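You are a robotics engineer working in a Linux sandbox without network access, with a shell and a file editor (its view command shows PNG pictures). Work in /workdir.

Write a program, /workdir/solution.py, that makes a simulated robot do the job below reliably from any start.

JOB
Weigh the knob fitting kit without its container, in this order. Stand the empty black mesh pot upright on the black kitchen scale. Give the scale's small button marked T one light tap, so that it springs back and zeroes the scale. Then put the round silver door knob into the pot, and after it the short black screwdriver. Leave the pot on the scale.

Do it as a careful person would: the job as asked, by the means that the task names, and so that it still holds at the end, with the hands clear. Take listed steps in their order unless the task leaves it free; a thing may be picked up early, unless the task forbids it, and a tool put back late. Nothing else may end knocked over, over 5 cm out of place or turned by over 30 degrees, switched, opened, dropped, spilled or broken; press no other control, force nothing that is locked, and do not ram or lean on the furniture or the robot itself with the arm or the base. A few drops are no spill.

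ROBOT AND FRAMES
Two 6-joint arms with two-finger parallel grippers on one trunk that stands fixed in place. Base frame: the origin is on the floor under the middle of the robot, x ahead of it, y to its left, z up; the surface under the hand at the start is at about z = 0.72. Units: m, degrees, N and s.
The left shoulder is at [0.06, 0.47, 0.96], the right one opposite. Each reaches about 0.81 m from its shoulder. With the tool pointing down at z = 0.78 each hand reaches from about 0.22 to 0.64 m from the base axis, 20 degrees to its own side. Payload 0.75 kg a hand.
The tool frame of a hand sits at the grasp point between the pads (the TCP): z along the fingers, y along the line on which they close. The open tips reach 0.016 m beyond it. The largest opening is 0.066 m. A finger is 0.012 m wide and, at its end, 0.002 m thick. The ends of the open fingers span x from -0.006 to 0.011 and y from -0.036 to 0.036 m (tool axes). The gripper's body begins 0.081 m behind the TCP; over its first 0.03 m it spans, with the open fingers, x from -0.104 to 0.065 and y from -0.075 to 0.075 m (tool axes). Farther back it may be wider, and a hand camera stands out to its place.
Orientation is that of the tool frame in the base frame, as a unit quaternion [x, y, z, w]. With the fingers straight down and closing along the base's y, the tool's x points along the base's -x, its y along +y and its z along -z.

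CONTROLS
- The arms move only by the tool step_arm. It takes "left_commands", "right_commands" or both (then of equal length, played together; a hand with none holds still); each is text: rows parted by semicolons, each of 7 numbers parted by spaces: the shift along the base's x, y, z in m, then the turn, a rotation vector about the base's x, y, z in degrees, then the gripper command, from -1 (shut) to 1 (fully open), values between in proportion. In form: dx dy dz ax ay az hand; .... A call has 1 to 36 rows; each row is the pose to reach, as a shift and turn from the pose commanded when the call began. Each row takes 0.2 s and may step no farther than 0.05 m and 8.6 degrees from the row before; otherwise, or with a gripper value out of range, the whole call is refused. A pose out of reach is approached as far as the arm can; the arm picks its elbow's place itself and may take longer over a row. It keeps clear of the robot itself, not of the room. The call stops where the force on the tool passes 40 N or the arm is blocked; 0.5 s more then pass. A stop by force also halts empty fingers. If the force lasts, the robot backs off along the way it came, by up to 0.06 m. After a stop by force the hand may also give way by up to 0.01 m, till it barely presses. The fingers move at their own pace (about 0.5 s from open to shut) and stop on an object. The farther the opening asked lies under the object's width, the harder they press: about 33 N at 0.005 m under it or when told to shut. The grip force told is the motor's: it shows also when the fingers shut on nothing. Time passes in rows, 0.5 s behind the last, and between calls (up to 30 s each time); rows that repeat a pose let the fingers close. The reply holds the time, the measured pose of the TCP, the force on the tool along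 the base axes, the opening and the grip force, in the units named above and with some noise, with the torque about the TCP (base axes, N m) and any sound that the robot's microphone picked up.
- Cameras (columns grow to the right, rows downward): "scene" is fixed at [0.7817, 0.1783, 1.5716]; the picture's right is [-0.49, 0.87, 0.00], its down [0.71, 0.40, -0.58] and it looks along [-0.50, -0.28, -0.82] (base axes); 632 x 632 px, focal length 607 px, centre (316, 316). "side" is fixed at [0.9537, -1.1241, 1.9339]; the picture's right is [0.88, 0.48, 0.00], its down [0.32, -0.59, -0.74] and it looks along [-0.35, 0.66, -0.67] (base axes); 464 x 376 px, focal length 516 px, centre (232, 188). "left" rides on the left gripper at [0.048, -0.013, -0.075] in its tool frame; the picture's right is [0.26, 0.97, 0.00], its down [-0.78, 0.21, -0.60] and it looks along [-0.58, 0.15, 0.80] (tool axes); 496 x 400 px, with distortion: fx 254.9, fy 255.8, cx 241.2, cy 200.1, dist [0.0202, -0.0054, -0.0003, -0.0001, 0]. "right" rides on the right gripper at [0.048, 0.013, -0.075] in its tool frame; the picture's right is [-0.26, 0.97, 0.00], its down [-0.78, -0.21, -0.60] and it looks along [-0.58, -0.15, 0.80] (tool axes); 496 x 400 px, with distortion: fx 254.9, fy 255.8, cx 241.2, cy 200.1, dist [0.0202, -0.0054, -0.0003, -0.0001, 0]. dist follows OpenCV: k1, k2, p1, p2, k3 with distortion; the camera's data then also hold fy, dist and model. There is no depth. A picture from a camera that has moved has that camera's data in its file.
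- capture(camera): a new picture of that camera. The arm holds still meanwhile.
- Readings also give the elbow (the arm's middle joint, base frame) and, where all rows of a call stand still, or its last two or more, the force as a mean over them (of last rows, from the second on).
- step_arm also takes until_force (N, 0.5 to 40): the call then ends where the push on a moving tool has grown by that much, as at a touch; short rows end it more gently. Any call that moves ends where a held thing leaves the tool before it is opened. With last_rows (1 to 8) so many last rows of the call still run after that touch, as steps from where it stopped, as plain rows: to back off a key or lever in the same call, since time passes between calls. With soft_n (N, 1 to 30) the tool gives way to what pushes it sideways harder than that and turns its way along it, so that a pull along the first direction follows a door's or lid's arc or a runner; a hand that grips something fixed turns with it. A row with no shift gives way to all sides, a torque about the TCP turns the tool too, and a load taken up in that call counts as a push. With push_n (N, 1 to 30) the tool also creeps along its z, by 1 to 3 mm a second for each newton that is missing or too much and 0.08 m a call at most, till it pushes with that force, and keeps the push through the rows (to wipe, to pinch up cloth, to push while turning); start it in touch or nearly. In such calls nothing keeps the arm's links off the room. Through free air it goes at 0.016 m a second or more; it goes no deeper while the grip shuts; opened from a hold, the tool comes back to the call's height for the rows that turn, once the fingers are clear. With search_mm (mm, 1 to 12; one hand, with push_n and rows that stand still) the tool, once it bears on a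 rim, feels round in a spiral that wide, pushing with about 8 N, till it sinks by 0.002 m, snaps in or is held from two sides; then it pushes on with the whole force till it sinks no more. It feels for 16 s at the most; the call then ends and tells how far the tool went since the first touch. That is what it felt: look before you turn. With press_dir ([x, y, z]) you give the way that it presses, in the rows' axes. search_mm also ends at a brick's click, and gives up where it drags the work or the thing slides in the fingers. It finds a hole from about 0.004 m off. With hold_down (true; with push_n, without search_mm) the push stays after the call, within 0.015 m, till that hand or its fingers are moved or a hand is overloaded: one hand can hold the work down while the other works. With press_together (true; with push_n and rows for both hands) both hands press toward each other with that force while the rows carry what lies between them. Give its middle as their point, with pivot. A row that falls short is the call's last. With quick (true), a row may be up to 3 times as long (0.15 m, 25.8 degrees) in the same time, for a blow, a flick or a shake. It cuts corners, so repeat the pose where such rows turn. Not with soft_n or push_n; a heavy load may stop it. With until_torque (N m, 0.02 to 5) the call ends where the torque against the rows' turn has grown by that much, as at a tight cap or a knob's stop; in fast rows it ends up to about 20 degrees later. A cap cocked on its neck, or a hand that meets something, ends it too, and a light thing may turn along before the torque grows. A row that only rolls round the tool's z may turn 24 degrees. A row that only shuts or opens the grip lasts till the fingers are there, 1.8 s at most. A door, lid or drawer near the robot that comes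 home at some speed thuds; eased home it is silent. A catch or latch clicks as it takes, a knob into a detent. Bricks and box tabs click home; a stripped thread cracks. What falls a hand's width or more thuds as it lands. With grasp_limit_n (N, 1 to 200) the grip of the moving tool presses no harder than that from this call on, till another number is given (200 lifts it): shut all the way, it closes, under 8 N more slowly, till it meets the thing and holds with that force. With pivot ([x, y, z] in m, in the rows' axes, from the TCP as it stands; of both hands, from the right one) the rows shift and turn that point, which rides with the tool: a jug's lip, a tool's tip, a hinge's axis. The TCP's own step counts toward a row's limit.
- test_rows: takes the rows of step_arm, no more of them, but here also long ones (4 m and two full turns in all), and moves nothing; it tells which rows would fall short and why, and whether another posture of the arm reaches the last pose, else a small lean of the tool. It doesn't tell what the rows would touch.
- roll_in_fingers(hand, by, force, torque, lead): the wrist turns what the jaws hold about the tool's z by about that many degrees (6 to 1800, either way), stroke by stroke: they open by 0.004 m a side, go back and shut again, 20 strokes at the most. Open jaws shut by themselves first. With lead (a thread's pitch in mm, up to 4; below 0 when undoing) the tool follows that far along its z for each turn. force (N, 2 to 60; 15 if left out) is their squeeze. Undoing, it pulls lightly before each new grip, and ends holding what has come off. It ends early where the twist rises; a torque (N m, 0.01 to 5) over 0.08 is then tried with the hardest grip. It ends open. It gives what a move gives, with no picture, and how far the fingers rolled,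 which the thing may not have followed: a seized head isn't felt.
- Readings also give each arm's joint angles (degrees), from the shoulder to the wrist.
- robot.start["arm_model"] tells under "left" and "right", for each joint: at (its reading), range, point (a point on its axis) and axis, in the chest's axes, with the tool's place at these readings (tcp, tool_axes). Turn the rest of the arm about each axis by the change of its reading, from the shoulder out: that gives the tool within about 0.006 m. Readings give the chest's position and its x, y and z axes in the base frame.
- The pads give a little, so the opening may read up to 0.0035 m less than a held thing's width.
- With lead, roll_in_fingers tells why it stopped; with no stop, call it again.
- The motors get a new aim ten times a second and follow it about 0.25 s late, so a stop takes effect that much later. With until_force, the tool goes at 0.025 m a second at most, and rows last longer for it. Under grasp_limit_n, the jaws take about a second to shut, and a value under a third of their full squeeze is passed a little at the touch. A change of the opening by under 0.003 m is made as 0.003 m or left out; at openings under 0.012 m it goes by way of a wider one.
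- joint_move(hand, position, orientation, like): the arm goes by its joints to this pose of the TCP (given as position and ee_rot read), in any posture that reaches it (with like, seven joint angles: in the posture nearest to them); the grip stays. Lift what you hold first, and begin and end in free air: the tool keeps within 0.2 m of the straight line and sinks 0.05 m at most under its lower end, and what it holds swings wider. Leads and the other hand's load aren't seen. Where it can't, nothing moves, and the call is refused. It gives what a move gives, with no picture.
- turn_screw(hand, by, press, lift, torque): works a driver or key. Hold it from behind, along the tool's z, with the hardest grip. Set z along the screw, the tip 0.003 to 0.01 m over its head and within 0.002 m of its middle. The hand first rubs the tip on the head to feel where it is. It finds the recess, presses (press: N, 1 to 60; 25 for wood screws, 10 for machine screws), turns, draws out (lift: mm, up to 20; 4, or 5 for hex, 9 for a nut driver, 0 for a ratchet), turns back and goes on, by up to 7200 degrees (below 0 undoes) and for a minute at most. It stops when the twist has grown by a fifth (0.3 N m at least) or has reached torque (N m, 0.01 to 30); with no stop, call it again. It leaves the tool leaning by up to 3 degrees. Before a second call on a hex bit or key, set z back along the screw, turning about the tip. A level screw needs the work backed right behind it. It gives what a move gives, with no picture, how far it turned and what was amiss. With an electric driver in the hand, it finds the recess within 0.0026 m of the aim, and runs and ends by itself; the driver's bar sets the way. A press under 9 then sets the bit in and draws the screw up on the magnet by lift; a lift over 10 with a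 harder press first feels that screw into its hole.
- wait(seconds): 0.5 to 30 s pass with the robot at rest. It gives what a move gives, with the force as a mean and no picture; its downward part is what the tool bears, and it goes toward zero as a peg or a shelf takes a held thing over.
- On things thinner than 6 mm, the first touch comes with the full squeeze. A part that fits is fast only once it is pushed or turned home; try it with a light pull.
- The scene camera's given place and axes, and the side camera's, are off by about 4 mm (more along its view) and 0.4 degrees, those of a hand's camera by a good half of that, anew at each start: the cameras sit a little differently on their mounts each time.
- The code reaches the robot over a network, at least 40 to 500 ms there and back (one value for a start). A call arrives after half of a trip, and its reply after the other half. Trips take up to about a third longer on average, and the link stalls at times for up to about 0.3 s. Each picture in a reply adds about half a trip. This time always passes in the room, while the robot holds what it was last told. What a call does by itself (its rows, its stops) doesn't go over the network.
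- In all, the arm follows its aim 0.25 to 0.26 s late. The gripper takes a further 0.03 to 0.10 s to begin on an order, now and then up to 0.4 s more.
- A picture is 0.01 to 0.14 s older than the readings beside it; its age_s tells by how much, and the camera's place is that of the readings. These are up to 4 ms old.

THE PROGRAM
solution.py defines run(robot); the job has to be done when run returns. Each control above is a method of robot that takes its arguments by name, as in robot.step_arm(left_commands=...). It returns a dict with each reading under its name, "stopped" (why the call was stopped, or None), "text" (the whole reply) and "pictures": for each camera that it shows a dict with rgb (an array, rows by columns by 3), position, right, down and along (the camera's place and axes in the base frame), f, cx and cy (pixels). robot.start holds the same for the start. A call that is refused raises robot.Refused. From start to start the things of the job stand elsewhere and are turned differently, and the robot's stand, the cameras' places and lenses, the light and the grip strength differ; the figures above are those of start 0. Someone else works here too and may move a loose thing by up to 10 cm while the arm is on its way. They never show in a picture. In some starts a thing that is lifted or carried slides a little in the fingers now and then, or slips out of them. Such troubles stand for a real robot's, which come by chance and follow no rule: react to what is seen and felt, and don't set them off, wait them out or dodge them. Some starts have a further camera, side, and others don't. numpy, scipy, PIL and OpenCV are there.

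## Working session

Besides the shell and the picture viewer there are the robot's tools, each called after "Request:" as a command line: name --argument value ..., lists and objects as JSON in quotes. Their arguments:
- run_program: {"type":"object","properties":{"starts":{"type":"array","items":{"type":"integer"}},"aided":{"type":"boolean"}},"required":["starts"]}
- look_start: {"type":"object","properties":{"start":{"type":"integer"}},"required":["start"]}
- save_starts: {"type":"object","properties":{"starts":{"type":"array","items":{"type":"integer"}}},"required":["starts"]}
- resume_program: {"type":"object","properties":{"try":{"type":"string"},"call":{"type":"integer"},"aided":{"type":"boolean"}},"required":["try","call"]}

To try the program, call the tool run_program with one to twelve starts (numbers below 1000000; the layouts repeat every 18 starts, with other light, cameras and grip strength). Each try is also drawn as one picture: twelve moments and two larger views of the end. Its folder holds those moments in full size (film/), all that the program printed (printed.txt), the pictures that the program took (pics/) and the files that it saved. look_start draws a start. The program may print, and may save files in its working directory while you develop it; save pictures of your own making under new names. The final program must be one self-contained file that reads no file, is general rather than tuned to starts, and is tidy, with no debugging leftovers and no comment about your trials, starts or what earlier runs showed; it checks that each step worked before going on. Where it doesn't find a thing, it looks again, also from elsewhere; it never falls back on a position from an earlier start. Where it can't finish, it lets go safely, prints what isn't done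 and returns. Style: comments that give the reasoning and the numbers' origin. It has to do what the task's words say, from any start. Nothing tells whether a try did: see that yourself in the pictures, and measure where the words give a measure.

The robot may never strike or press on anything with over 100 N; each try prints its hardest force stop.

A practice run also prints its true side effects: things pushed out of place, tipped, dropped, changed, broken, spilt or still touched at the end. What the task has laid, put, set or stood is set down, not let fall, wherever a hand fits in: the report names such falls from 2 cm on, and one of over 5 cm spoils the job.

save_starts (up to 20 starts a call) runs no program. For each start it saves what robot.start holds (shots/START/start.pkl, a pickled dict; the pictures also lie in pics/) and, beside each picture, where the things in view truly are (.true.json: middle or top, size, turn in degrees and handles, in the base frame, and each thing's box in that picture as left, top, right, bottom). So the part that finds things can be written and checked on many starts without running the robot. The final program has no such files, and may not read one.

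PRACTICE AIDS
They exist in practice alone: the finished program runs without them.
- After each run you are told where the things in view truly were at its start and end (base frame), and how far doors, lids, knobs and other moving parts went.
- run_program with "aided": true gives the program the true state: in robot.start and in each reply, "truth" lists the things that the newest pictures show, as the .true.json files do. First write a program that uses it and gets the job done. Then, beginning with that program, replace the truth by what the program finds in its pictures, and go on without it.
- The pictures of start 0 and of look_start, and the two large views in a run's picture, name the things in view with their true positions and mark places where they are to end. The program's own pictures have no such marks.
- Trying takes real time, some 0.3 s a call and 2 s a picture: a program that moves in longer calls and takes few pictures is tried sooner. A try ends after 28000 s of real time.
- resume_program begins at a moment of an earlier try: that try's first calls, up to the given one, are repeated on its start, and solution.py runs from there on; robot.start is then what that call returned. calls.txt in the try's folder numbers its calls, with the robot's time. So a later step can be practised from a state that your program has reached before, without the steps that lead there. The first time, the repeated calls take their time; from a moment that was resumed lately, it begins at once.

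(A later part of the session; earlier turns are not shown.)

```bash
cd /workdir && ls && wc -l src/* && cat dev/mk.sh
```

```text
__pycache__
dev
old
pics
runs
shots
solution.py
src
start0
  118 src/a_geometry.py
  184 src/b_views.py
  248 src/c_things.py
  181 src/d_find.py
  181 src/e_arm.py
   84 src/f_calib.py
  245 src/g_plan.py
  399 src/h_job.py
 1640 total
#!/bin/bash
cd /workdir; if [ "$1" = final ]; then cat src/[a-z]_*.py > solution.py; else cat src/[a-z]_*.py dev/tail.py > solution.py; [ -n "$1" ] && echo -e "$1" >> solution.py; fi; python3 -m py_compile solution.py && echo built
```

```bash
cd /workdir && cat src/a_geometry.py src/b_views.py src/c_things.py
```

```text
"""Weigh a door knob and a screwdriver in a mesh pot on a kitchen scale."""
import copy
import dataclasses
import functools
import itertools
from collections import namedtuple

import cv2
import numpy as np
from scipy.ndimage import map_coordinates, maximum_filter
from scipy.optimize import least_squares
from scipy.spatial.transform import Rotation

# ---------------------------------------------------------------- kinematics

UP = np.array([0.0, 0.0, 1.0])
SHOULDER = {"left": np.array([0.06, 0.47, 0.96]), "right": np.array([0.06, -0.47, 0.96])}
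# Link lengths from the robot's arm model; the upper arm is cranked by 11.3 degrees.
UPPER_ARM, FOREARM, WRIST_TO_TCP, CRANK = 0.3059, 0.3, 0.1998, np.radians(11.31)
# The wrist reaches 0.606 m, but the straighter the elbow, the more force the joints' friction
# seems to be: 35 N at this reach, and from 0.585 m on enough to stop the arm in free air.
REACH = 0.574
# So much more is left unused wherever there is a choice.
SPARE = 0.02
# The middle of the fingertips' end edge in the tool frame, measured in the hand cameras.
FINGERTIPS = np.array([0.0037, 0.0, 0.016])


def unit(vectors):
    return vectors / np.linalg.norm(vectors, axis=-1, keepdims=True)


def dot(first, second):
    return (first * second).sum(axis=-1)


def turn_y(angle):
    c, s = np.cos(angle), np.sin(angle)
    return np.array([[c, 0, s], [0, 1, 0], [-s, 0, c]])


def turn_z(angle):
    c, s = np.cos(angle), np.sin(angle)
    return np.array([[c, -s, 0], [s, c, 0], [0, 0, 1]])


def level(angle):
    """The horizontal unit vector with this heading."""
    return np.array([np.cos(angle), np.sin(angle), 0.0])


def bearing(side, point):
    """The heading from an arm's shoulder to a point."""
    away = point - SHOULDER[side]
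    return np.arctan2(away[1], away[0])


def hand_axes(heading, lean=0.0):
    """Tool axes with the jaws closing across the heading and the camera looking along it.

    The fingers point down, and forward along the heading by the lean.
    """
    return turn_z(heading) @ turn_y(np.pi - lean)


def forward(side, joints):
    """The TCP and the tool's axes at six joint angles."""
    waist = turn_z(joints[0])
    forearm = waist @ turn_y(joints[1] + joints[2])
    axes = forearm @ turn_z(joints[3]) @ turn_y(joints[4]) @ turn_z(joints[5])
    elbow = SHOULDER[side] + UPPER_ARM * (waist @ turn_y(joints[1] + CRANK))[:, 2]
    return elbow + FOREARM * forearm[:, 2] + WRIST_TO_TCP * axes[:, 2], axes


def wrist_from_shoulder(side, tcp, axes):
    return tcp - WRIST_TO_TCP * axes[:, 2] - SHOULDER[side]


def inverse(side, tcp, axes):
    """The joint angles for a tool pose, with the elbow up and the wrist bent down."""
    wrist = wrist_from_shoulder(side, tcp, axes)
    cosine = (wrist @ wrist - UPPER_ARM**2 - FOREARM**2) / (2 * UPPER_ARM * FOREARM)
    bend = np.arccos(np.clip(cosine, -1, 1))
    waist = np.arctan2(wrist[1], wrist[0])
    upper = (np.arctan2(np.hypot(wrist[0], wrist[1]), wrist[2])
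             - np.arctan2(FOREARM * np.sin(bend), UPPER_ARM + FOREARM * np.cos(bend)))
    hand = (turn_z(waist) @ turn_y(upper + bend)).T @ axes
    return np.array([waist, upper - CRANK, bend + CRANK, np.arctan2(hand[1, 2], hand[0, 2]),
                     np.arccos(np.clip(hand[2, 2], -1, 1)), np.arctan2(hand[2, 1], -hand[2, 0])])


def tcp_for(tips, axes):
    return tips - axes @ FINGERTIPS


def ease(side, tips, axes):
    """How well a pose keeps off full stretch, the joints' stops and a straight wrist.

    1 is ample, and under 0 is too near. The stops are in the robot's arm model.
    """
    tcp = tcp_for(tips, axes)
    _, shoulder, elbow, forearm, wrist, roll = np.degrees(inverse(side, tcp, axes))
    return min((REACH - np.linalg.norm(wrist_from_shoulder(side, tcp, axes))) / 0.02,
               (65 - shoulder) / 5, (160 - elbow) / 10, (140 - abs(forearm)) / 90,
               (wrist - 18) / 15, (120 - wrist) / 10, (165 - abs(roll)) / 90, 1.0)


def pulled_in(side, tips, axes, spare=0.0):
    """The fingertips' place, drawn level toward the shoulder until so much of the reach is spare."""
    wrist = wrist_from_shoulder(side, tcp_for(tips, axes), axes)
    excess = np.hypot(wrist[0], wrist[1]) - np.sqrt((REACH - spare)**2 - wrist[2]**2)
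    return tips - max(excess, 0.0) * unit(wrist * [1, 1, 0])


def turn_between(first, second):
    """The rotation vector, in base axes, that takes the first axes to the second."""
    return Rotation.from_matrix(second @ first.T).as_rotvec()



# ---------------------------------------------------------------- cameras

# The hand cameras' nominal place and rotation vector (degrees) in the tool frame,
# from the cameras' data and the tool readings beside them.
MOUNTS = {"left": ([0.04776, -0.01253, -0.07477], [-31.144, -23.955, 72.452]),
          "right": ([0.04780, 0.01258, -0.07529], [-25.667, -33.379, 100.805])}
# Sections of the wedge-shaped fingers, measured in the pictures: tool z, lowest x, highest x
# on the inner and on the outer face, and how far the outer face lies outside the opening.
FINGER_SECTIONS = [(0.016, -0.0015, 0.0087, 0.0087, 0.002), (-0.029, -0.018, 0.0197, 0.0172, 0.024),
                   (-0.043, -0.023, 0.023, 0.019, 0.026), (-0.052, -0.027, 0.032, 0.031, 0.027),
                   (-0.072, -0.034, 0.034, 0.034, 0.050)]


def finger_corners(opening, side):
    """The four corners of each section of one finger (side -1 or 1), in the tool frame."""
    return np.array([[[x, side * (opening / 2 + y), z] for x, y in ((low, 0), (inner, 0), (outer, thick), (low, thick))]
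                     for z, low, inner, outer, thick in FINGER_SECTIONS])


def sample(image, pixels, outside=0.0):
    return map_coordinates(image, [pixels[..., 1], pixels[..., 0]], order=1, cval=outside)


class View:
    """A picture with its camera's geometry and the images that the searches work on."""

    def __init__(self, picture):
        self.eye = np.array(picture["position"], float)
        axes = np.array([picture["right"], picture["down"], picture["along"]], float).T
        self.axes = Rotation.from_matrix(axes).as_matrix()
        self.focal = np.array([picture["f"], picture.get("fy", picture["f"])])
        self.centre = np.array([picture["cx"], picture["cy"]])
        self.radial = np.array(picture.get("dist", [0.0, 0.0]), float)[:2]
        self.rgb = picture["rgb"]
        colour = cv2.GaussianBlur(self.rgb.astype(np.float32), (0, 0), 0.8)
        self.scale = None   # the scale's place, once it is known
        self.images = {
            # The root evens out the contrast of edges in light and in shade.
            "light": np.sqrt(colour.mean(axis=2)),
            # The logarithm brings out black things against the black scale.
            "shadows": 10 * np.log(colour.mean(axis=2) + 10),
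            # Red over blue sets the wood off from grey, black and silver things in any light.
            # The added 25 keeps the grain of black pixels from counting as colour, and the
            # factor makes a clear edge as high a step as in the first image.
            "warmth": 16 * np.log((colour[..., 0] + 25) / (colour[..., 2] + 25))}
        # Half of each keeps a dark thing's edge from being taken for its shadow's.
        self.images["both"] = (self.images["light"] + self.images["warmth"]) / 2
        self.slopes = {}
        self.hidden = np.ones(colour.shape[:2], np.float32)
        self.hidden[2:-2, 2:-2] = 0

    def project(self, points):
        local = (points - self.eye) @ self.axes
        flat = local[..., :2] / np.maximum(local[..., 2:], 1e-3)
        radius2 = np.minimum((flat**2).sum(axis=-1, keepdims=True), 2.0)   # beyond the corners
        return flat * (1 + self.radial[0] * radius2 + self.radial[1] * radius2**2) * self.focal + self.centre

    def sees(self, points):
        return sample(self.hidden, self.project(points), 1.0) == 0

    def pixels_per_metre(self, point):
        return self.focal[0] / np.linalg.norm(point - self.eye)

    def trace(self, outline):
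        """An outline's pixels and its unit normals in the picture, toward the rising side."""
        pixels = self.project(outline.points)
        normals = unit((self.project(outline.points + 1e-4 * outline.tangents) - pixels)[:, ::-1] * [1, -1])
        toward = self.project(outline.points + 1e-4 * outline.rising) - pixels
        return pixels, normals * np.where(dot(normals, toward) < 0, -1, 1)[:, None]

    def hide(self, points):
        """Mask the convex body with these corners, and 4 pixels round it."""
        hull = cv2.convexHull(np.clip(self.project(points), -4000, 4000).astype(np.int32))
        cv2.fillConvexPoly(self.hidden, hull, 1.0)
        cv2.polylines(self.hidden, [hull], True, 1.0, 8)

    def hide_fingers(self, tcp, axes, opening):
        for finger in (-1, 1):
            corners = tcp + finger_corners(opening, finger) @ axes.T
            for pair in zip(corners, corners[1:]):
                self.hide(np.concatenate(pair))


class HandView(View):
    """A hand camera's picture, placed by the arm's calibration, with the fingers masked."""

    def __init__(self, picture, side, opening, offsets, mount):
        super().__init__(picture)
        self.side = side
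        self.nominal = np.array(MOUNTS[side][0])
        self.turn = Rotation.from_rotvec(MOUNTS[side][1], degrees=True).as_matrix()
        tool = self.axes @ self.turn.T
        self.joints = inverse(side, self.eye - tool @ self.nominal, tool)
        self.place(offsets, mount)
        self.border = self.hidden.copy()
        self.hide_fingers(*forward(side, self.joints + offsets), opening)

    def place(self, offsets, mount):
        tcp, tool = forward(self.side, self.joints + offsets)
        self.eye, self.axes = tcp + tool @ (self.nominal + mount), tool @ self.turn
        return self


# ---------------------------------------------------------------- fitting outlines to edges

# Points on a thing's edges, the edges' directions, the side on which the image rises,
# and whether the point shows from where the camera is.
Outline = namedtuple("Outline", "points tangents rising shown")
# The step in an image that counts as a full edge, and the least that counts at all:
# the things' faintest true edges are steps of 2, the cameras' grain makes steps of up to 0.4.
FULL_EDGE, LEAST_EDGE = 1.8, 0.7


def join(*outlines):
    return Outline(*(np.concatenate(parts) for parts in zip(*outlines)))


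def edge_shifts(view, channel, pixels, normals, reach):
    """How far along each normal the steepest rise lies, and where a clear one was found."""
    image = view.images[channel]
    steps = np.arange(-reach, reach + 0.01, 0.25)
    line = pixels[:, None] + steps[:, None] * normals[:, None]
    rise = sample(image, line + 0.75 * normals[:, None]) - sample(image, line - 0.75 * normals[:, None])
    rise[sample(view.hidden, line, 1.0) > 0] = 0
    best = rise.argmax(axis=1)
    peak = np.take_along_axis(rise, np.clip(best[:, None] + [-1, 0, 1], 0, len(steps) - 1), axis=1)
    return steps[best], (peak[:, 1] > LEAST_EDGE) & (best > 0) & (best < len(steps) - 1) & (peak.min(axis=1) > 0)


def edge_scores(view, channel, pixels, normals, blur):
    """How well outlines (any leading axes) lie on rising edges, from 0 to 1 for each."""
    blur = round(2 * blur) / 2
    if (channel, blur) not in view.slopes:
        # A step of height h has a slope of 0.4 h / blur once blurred.
        smooth = cv2.GaussianBlur(view.images[channel], (0, 0), blur)
        view.slopes[channel, blur] = np.gradient(smooth * np.hypot(blur, 1.0) / 0.4)
    rows, columns = view.slopes[channel, blur]
    index = np.rint(pixels).astype(int)
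    u = np.clip(index[..., 0], 0, rows.shape[1] - 1)
    v = np.clip(index[..., 1], 0, rows.shape[0] - 1)
    seen = view.hidden[v, u] == 0
    # What slopes along the outline, not across it, is another thing's edge.
    across = columns[v, u] * normals[..., 0] + rows[v, u] * normals[..., 1]
    along = columns[v, u] * normals[..., 1] - rows[v, u] * normals[..., 0]
    total = (np.clip((across - 0.5 * np.abs(along)) / FULL_EDGE, -0.3, 1) * seen).sum(axis=-1)
    return total / np.maximum(seen.sum(axis=-1), 0.6 * seen.shape[-1])


def robust(errors, scale):
    """Residuals for Cauchy's loss, which shrugs off wrong edges."""
    return np.sign(errors) * scale * np.sqrt(np.log1p((errors / scale)**2))


def fit_edges(model, channel, start, expected, spread, reaches):
    """Fit parameters so that outlines lie on the edges near them.

    model(values) gives a list of (view, outline); expected and spread are what is known
    beforehand. Returns the values, the share of the points in view that lie within
    1.5 pixels of an edge, and the share of all points that are in view.
    """
    values = np.array(start, float)
    for reach in reaches:
        targets = []
        for view, outline in model(values):
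            pixels, normals = view.trace(outline)
            shifts, found = edge_shifts(view, channel, pixels, normals, reach)
            targets.append((pixels + shifts[:, None] * normals, normals, found & outline.shown))

        def misfit(trial):
            errors = np.concatenate([dot(view.project(outline.points) - edge, normals)[found]
                                     for (view, outline), (edge, normals, found) in zip(model(trial), targets)])
            # Neighbouring points err alike, so each counts as if it were good to only 1.5 pixels.
            return np.concatenate([robust(errors, reach / 4) / 1.5, (trial - expected) / spread])

        values = least_squares(misfit, values, x_scale=spread, max_nfev=10).x
    hits, seen = [], []
    for view, outline in model(values):
        shifts, found = edge_shifts(view, channel, *view.trace(outline), 3)
        hits.append((found & (np.abs(shifts) <= 1.5))[outline.shown])
        seen.append(view.sees(outline.points)[outline.shown])
    hits, seen = np.concatenate(hits), np.concatenate(seen)
    return values, (hits & seen).sum() / max(seen.sum(), 1), seen.mean()


# ---------------------------------------------------------------- the things

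# A place is six numbers: a thing's origin and the direction of its axis. All sizes were
# measured in the hand cameras' pictures.
BENCH = 0.72
# Behind the scale a white door lies on battens, between these heights.
DOOR_UNDERSIDE, DOOR_TOP = BENCH + 0.046, BENCH + 0.064
# The scale's origin is the middle of its top; its axis runs from the display to the pan.
SCALE_HALF, SCALE_CORNER, SCALE_HEIGHT = (0.1093, 0.0843), 0.020, 0.018
DISPLAY, DISPLAY_HALF = np.array([-0.0859, 0.0, 0.0004]), (0.0123, 0.0303)
BUTTON, BUTTON_TRAVEL = np.array([-0.086, -0.055, 0.003]), 0.002
PAN, PAN_HALF = np.array([0.018, 0.0, 0.0]), 0.070
# The pot's and the knob's origins are the middles of their feet. The knob stands on its head.
POT_RADIUS, POT_HEIGHT, POT_WALL, POT_FLOOR = 0.039, 0.098, 0.003, 0.003
# A profile lists radii by their distance along the axis.
POT_PROFILE = np.array([(0.0, POT_RADIUS), (POT_HEIGHT, POT_RADIUS)])
KNOB_RADIUS, KNOB_HEIGHT, KNOB_BRIM, STEM_RADIUS = 0.016, 0.028, 0.0055, 0.0079
KNOB_PROFILE = np.array([(0.0, 0.013), (0.002, KNOB_RADIUS), (0.005, KNOB_RADIUS), (0.012, 0.006),
                         (KNOB_HEIGHT, STEM_RADIUS)])
# The screwdriver's origin is the middle of its handle; its axis runs to the tip.
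DRIVER_PROFILE = np.array([(-0.026, 0.004), (-0.0215, 0.0145), (-0.018, 0.017), (-0.014, 0.0173),
                           (-0.001, 0.0168), (0.006, 0.0155), (0.016, 0.0123), (0.023, 0.0133),
                           (0.026, 0.0105), (0.0274, 0.0028), (0.064, 0.0028), (0.0676, 0.0005)])


def upright(point):
    return np.concatenate([point, UP])


def lies(place):
    return place[5] < 0.5


def scale_frame(place):
    return turn_z(np.arctan2(place[4], place[3]))


def on_scale(place, points):
    """Points given in the scale's own frame, in the base frame."""
    return place[:3] + points @ scale_frame(place).T


def spokes(axis, count):
    """Unit vectors all round an axis."""
    first = unit(np.cross(axis, [0.6, 0.48, 0.64]))   # any direction that no axis here takes
    angles = np.arange(count)[:, None] * 2 * np.pi / count
    return np.cos(angles) * first + np.sin(angles) * np.cross(axis, first)


def hoop(place, eye, along, radius, count, section=(1e-5, 1e-5), inner=False):
    """The outer or inner edge of a ring round a thing's axis, as it shows from the eye.

    The section holds the half width and half height of the ring's oval cross-section.
    """
    axis = unit(place[3:])
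    outward = spokes(axis, count)
    middle = place[:3] + along * axis + radius * outward
    tangents = np.cross(axis, outward)
    rising = unit(np.cross(tangents, middle - eye))
    rising *= np.where((dot(rising, outward) < 0) != inner, -1, 1)[:, None]
    wide, high = section[0] * dot(rising, outward), section[1] * (rising @ axis)
    bulge = (section[0] * wide[:, None] * outward + section[1] * high[:, None] * axis) / np.hypot(wide, high)[:, None]
    return Outline(middle + bulge, tangents, rising, np.ones(count, bool))


def flanks(place, eye, profile, stations):
    """The two side edges of a turned shape at these distances along its axis."""
    axis = unit(place[3:])
    radius = np.interp(stations, *profile.T)
    slope = (np.interp(stations + 0.001, *profile.T) - np.interp(stations - 0.001, *profile.T)) / 0.002
    middle = place[:3] + stations[:, None] * axis
    rays = unit(middle - eye)
    sideways = np.cross(axis, rays)
    # The edge lies where the surface's normal is square to the ray.
    cosine = slope * (rays @ axis) / np.linalg.norm(sideways, axis=1)
    shown, cosine = np.abs(cosine) < 0.8, np.clip(cosine, -0.8, 0.8)[:, None]
    edges = []
    for side in (-1, 1):
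        outward = cosine * np.cross(unit(sideways), axis) + side * np.sqrt(1 - cosine**2) * unit(sideways)
        edges.append(Outline(middle + radius[:, None] * outward, axis + slope[:, None] * outward,
                             outward - slope[:, None] * axis, shown))
    return join(*edges)


@functools.cache
def rounded_box(half, corner, spacing):
    """Points round a rectangle with rounded corners, and their outward directions."""
    points, outward = [], []
    for quarter in range(4):
        out, along = level(quarter * np.pi / 2), level((quarter + 1) * np.pi / 2)
        depth, length = half[quarter % 2], half[1 - quarter % 2] - max(corner, 0.002)
        for shift in np.linspace(-length, length, int(2 * length / spacing) + 1):
            points.append(depth * out + shift * along)
            outward.append(out)
        for angle in np.radians([15, 35, 55, 75]) if corner else []:
            outward.append(level(quarter * np.pi / 2 + angle))
            points.append((depth - corner) * out + length * along + corner * outward[-1])
    return np.array(points), np.array(outward)


def scale_outline(place, eye, rough=False):
    """The top's rounded edge, which shows 1.9 mm below the top, and the pale display.

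    On the near side the scale's flank and shadow blur the edge, so that is for rough searches.
    """
    rim, outward = rounded_box(SCALE_HALF, SCALE_CORNER, 0.008)
    window, out_of_window = rounded_box(DISPLAY_HALF, 0, 0.003)
    points = on_scale(place, np.concatenate([rim - 0.0019 * UP, window + DISPLAY]))
    rising = np.concatenate([outward, -out_of_window]) @ scale_frame(place).T
    shown = (dot(eye - points, rising) < 0.01) | (np.arange(len(points)) >= len(rim)) | rough
    return Outline(points, np.cross(UP, rising), rising, shown)


def aslant(place, eye):
    """The sine of the angle between a thing's axis and the line of sight."""
    return np.linalg.norm(np.cross(unit(place[3:]), unit(place[:3] - eye)))


def off_axis(place, eye, points, along):
    """How far from a thing's axis the rays through the points pass that height on it."""
    axis, rays = unit(place[3:]), points - eye
    centre = place[:3] + along * axis
    return np.linalg.norm(eye + rays * ((centre - eye) @ axis / (rays @ axis))[:, None] - centre, axis=1)


def pot_outline(place, eye, rough=False):
    """Both edges of the rim, the outer edge of the foot and, if seen from the side, the mesh wall's edges."""
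    rim = (place, eye, POT_HEIGHT - 0.004, POT_RADIUS + 0.0002, 48, (0.0016, 0.004))
    # Where the black floor lies behind the rim, the rim's edges don't show.
    edges = [edge._replace(shown=off_axis(place, eye, edge.points, 0.005) > POT_RADIUS + 0.004)
             for edge in (hoop(*rim), hoop(*rim, inner=True))]
    wall = flanks(place, eye, POT_PROFILE, np.r_[0.045:0.087:0.0015])
    return join(*edges, hoop(place, eye, 0.0035, POT_RADIUS, 40, (0.0015, 0.005)),
                wall._replace(shown=wall.shown & (aslant(place, eye) > 0.72)))


def fallen_knob_outline(place, eye):
    """The upper side of the stem and of the head's edge."""
    axis = unit(place[3:])
    stem = flanks(place, eye, np.array([(0.012, 0.0043), (KNOB_HEIGHT, 0.0067)]), np.r_[0.014:0.027:0.0015])
    clear = (off_axis(place, eye, stem.points, 0.003) > KNOB_RADIUS) | ((eye - place[:3]) @ axis > 0.003)
    end = hoop(place, eye, KNOB_HEIGHT, STEM_RADIUS, 24)
    # A face mirrors the room, not the wood, if it is turned about midway between the eye and the sky.
    upper = spokes(axis, 36) @ unit(UP + unit(eye - place[:3])) > 0.35
    return join(stem._replace(shown=stem.shown & clear),
                end._replace(shown=(end.rising @ axis > 0.4) & (spokes(axis, 24)[:, 2] > 0)),
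                *(hoop(place, eye, 0.003, 0.0135, 36, (0.002, 0.003), inner)._replace(shown=upper) for inner in (False, True)))


def knob_outline(place, eye, rough=False):
    """The brim and the stem's end: the faces that look up show grey, the others mirror the wood."""
    if lies(place):
        return fallen_knob_outline(place, eye)
    brim = hoop(place, eye, KNOB_BRIM, KNOB_RADIUS - 0.001, 40)
    end = hoop(place, eye, KNOB_HEIGHT, STEM_RADIUS, 20)
    clear = np.min([off_axis(place, eye, brim.points, along) for along in np.linspace(0.012, KNOB_HEIGHT, 5)], axis=0)
    # The end shows against the wood, and against the stem's own side, but not against the brim.
    return join(brim._replace(shown=clear > STEM_RADIUS + 0.001),
                end._replace(shown=off_axis(place, eye, end.points, KNOB_BRIM) > KNOB_RADIUS))


def driver_outline(place, eye, rough=False):
    """The black handle and the black end of the shaft.

    The end gets many points for its size: it tells the way round, and other dark things lack it.
    """
    axis, sine = unit(place[3:]), aslant(place, eye)
    neck = flanks(place, eye, DRIVER_PROFILE, np.r_[0.010:0.020:0.003])
    parts = [flanks(place, eye, DRIVER_PROFILE, np.r_[-0.016:0.009:0.003, 0.0545:0.0655:0.001]),
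             neck._replace(shown=neck.shown & (sine > 0.9))]
    for along, radius, rounding, way in ((-0.0178, 0.0095, 0.0078, -1), (0.023, 0.0092, 0.004, 1)):
        end = hoop(place, eye, along, radius, 24, (rounding, rounding))
        # Only the arc that bounds the handle's end shows.
        parts.append(end._replace(shown=way * (end.rising @ axis) > 0.1 * sine))
    return join(*parts)


@dataclasses.dataclass(frozen=True, eq=False)
class Thing:
    """A thing as it rests on the bench."""
    name: str
    profile: np.ndarray
    height: float       # of its origin over the bench
    pitch: float        # of its axis over the level, in degrees
    outline: object
    channel: str        # the image in which that outline shows
    proof: float        # the least score that proves it: midway between true and false finds
    blob: tuple = ()    # the radius and the height of the spot it makes on the bench
    shade: tuple = ()   # the range of that spot's brightness over that of the wood around it

    def axis(self, heading):
        return np.cos(np.radians(self.pitch)) * level(heading) + np.sin(np.radians(self.pitch)) * UP


SCALE = Thing("scale", None, SCALE_HEIGHT, 0, scale_outline, "light", 0.6)
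POT = Thing("pot", POT_PROFILE, 0.0, 90, pot_outline, "shadows", 0.4, (POT_RADIUS, 0.003), (0.0, 0.85))
KNOB = Thing("knob", KNOB_PROFILE, 0.0, 90, knob_outline, "warmth", 0.5, (KNOB_RADIUS, 0.012), (0.7, 1.5))
# On its side, the knob rests on its head's edge and its stem's end.
FALLEN_KNOB = dataclasses.replace(KNOB, height=0.0163, pitch=-19, blob=(0.02, 0.012), shade=(0.6, 1.5))
# The screwdriver rests on its handle's belly and collar.
DRIVER = Thing("screwdriver", DRIVER_PROFILE, 0.016, -6.5, driver_outline, "both", 0.48, (0.02, 0.016), (0.0, 0.8))


def solid_points(thing, place):
    """Points all over a turned thing."""
    stations = np.linspace(thing.profile[0, 0], thing.profile[-1, 0], 24)[:, None, None]
    rings = stations * place[3:] + np.interp(stations, *thing.profile.T) * spokes(place[3:], 12)
    return place[:3] + rings.reshape(-1, 3)


def scale_corners(scale):
    return on_scale(scale, np.array([[x, y, 0] for x in (-1, 1) for y in (-1, 1)]) * [*SCALE_HALF, 0])


def over_scale(scale, points):
    return (np.abs((points - scale[:3]) @ scale_frame(scale))[..., :2] < SCALE_HALF).all(axis=-1)


def ground(scale, points):
    """The height of what lies under these points: the scale or the bench."""
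    return BENCH + SCALE_HEIGHT * over_scale(scale, points)


def at_rest(thing, place, scale):
    """The place at the height and pitch at which the thing comes to rest there."""
    if not lies(place):
        return upright([*place[:2], ground(scale, place[:3])])
    heading = unit(place[3:] * [1, 1, 0])
    stations = np.union1d(thing.profile[:, 0], np.arange(thing.profile[0, 0], thing.profile[-1, 0], 0.003))
    radii = np.interp(stations, *thing.profile.T)
    pitches = np.radians(np.arange(-40, 40, 0.5))[:, None]
    under = ground(scale, place[:3] + (stations * np.cos(pitches) + radii * np.sin(pitches))[..., None] * heading)
    heights = (under + radii * np.cos(pitches) - stations * np.sin(pitches)).max(axis=1)
    # It settles where its centre of mass is lowest; that of either thing lies about 8 mm along its axis.
    best = (heights + 0.008 * np.sin(pitches[:, 0])).argmin()
    return np.array([*place[:2], heights[best], *(np.cos(pitches[best]) * heading + np.sin(pitches[best]) * UP)])


def outline_in(view, thing, place, rough=False):
    """A thing's outline in a view. Against the scale's top, even black things show lighter."""
    outline = thing.outline(place, view.eye, rough)
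    if thing is SCALE or view.scale is None:
        return outline
    rays = outline.points - view.eye
    dark = over_scale(view.scale, view.eye + rays * (view.scale[2] - view.eye[2]) / rays[:, 2:])
    return outline._replace(rising=np.where(dark[:, None], -outline.rising, outline.rising))
```

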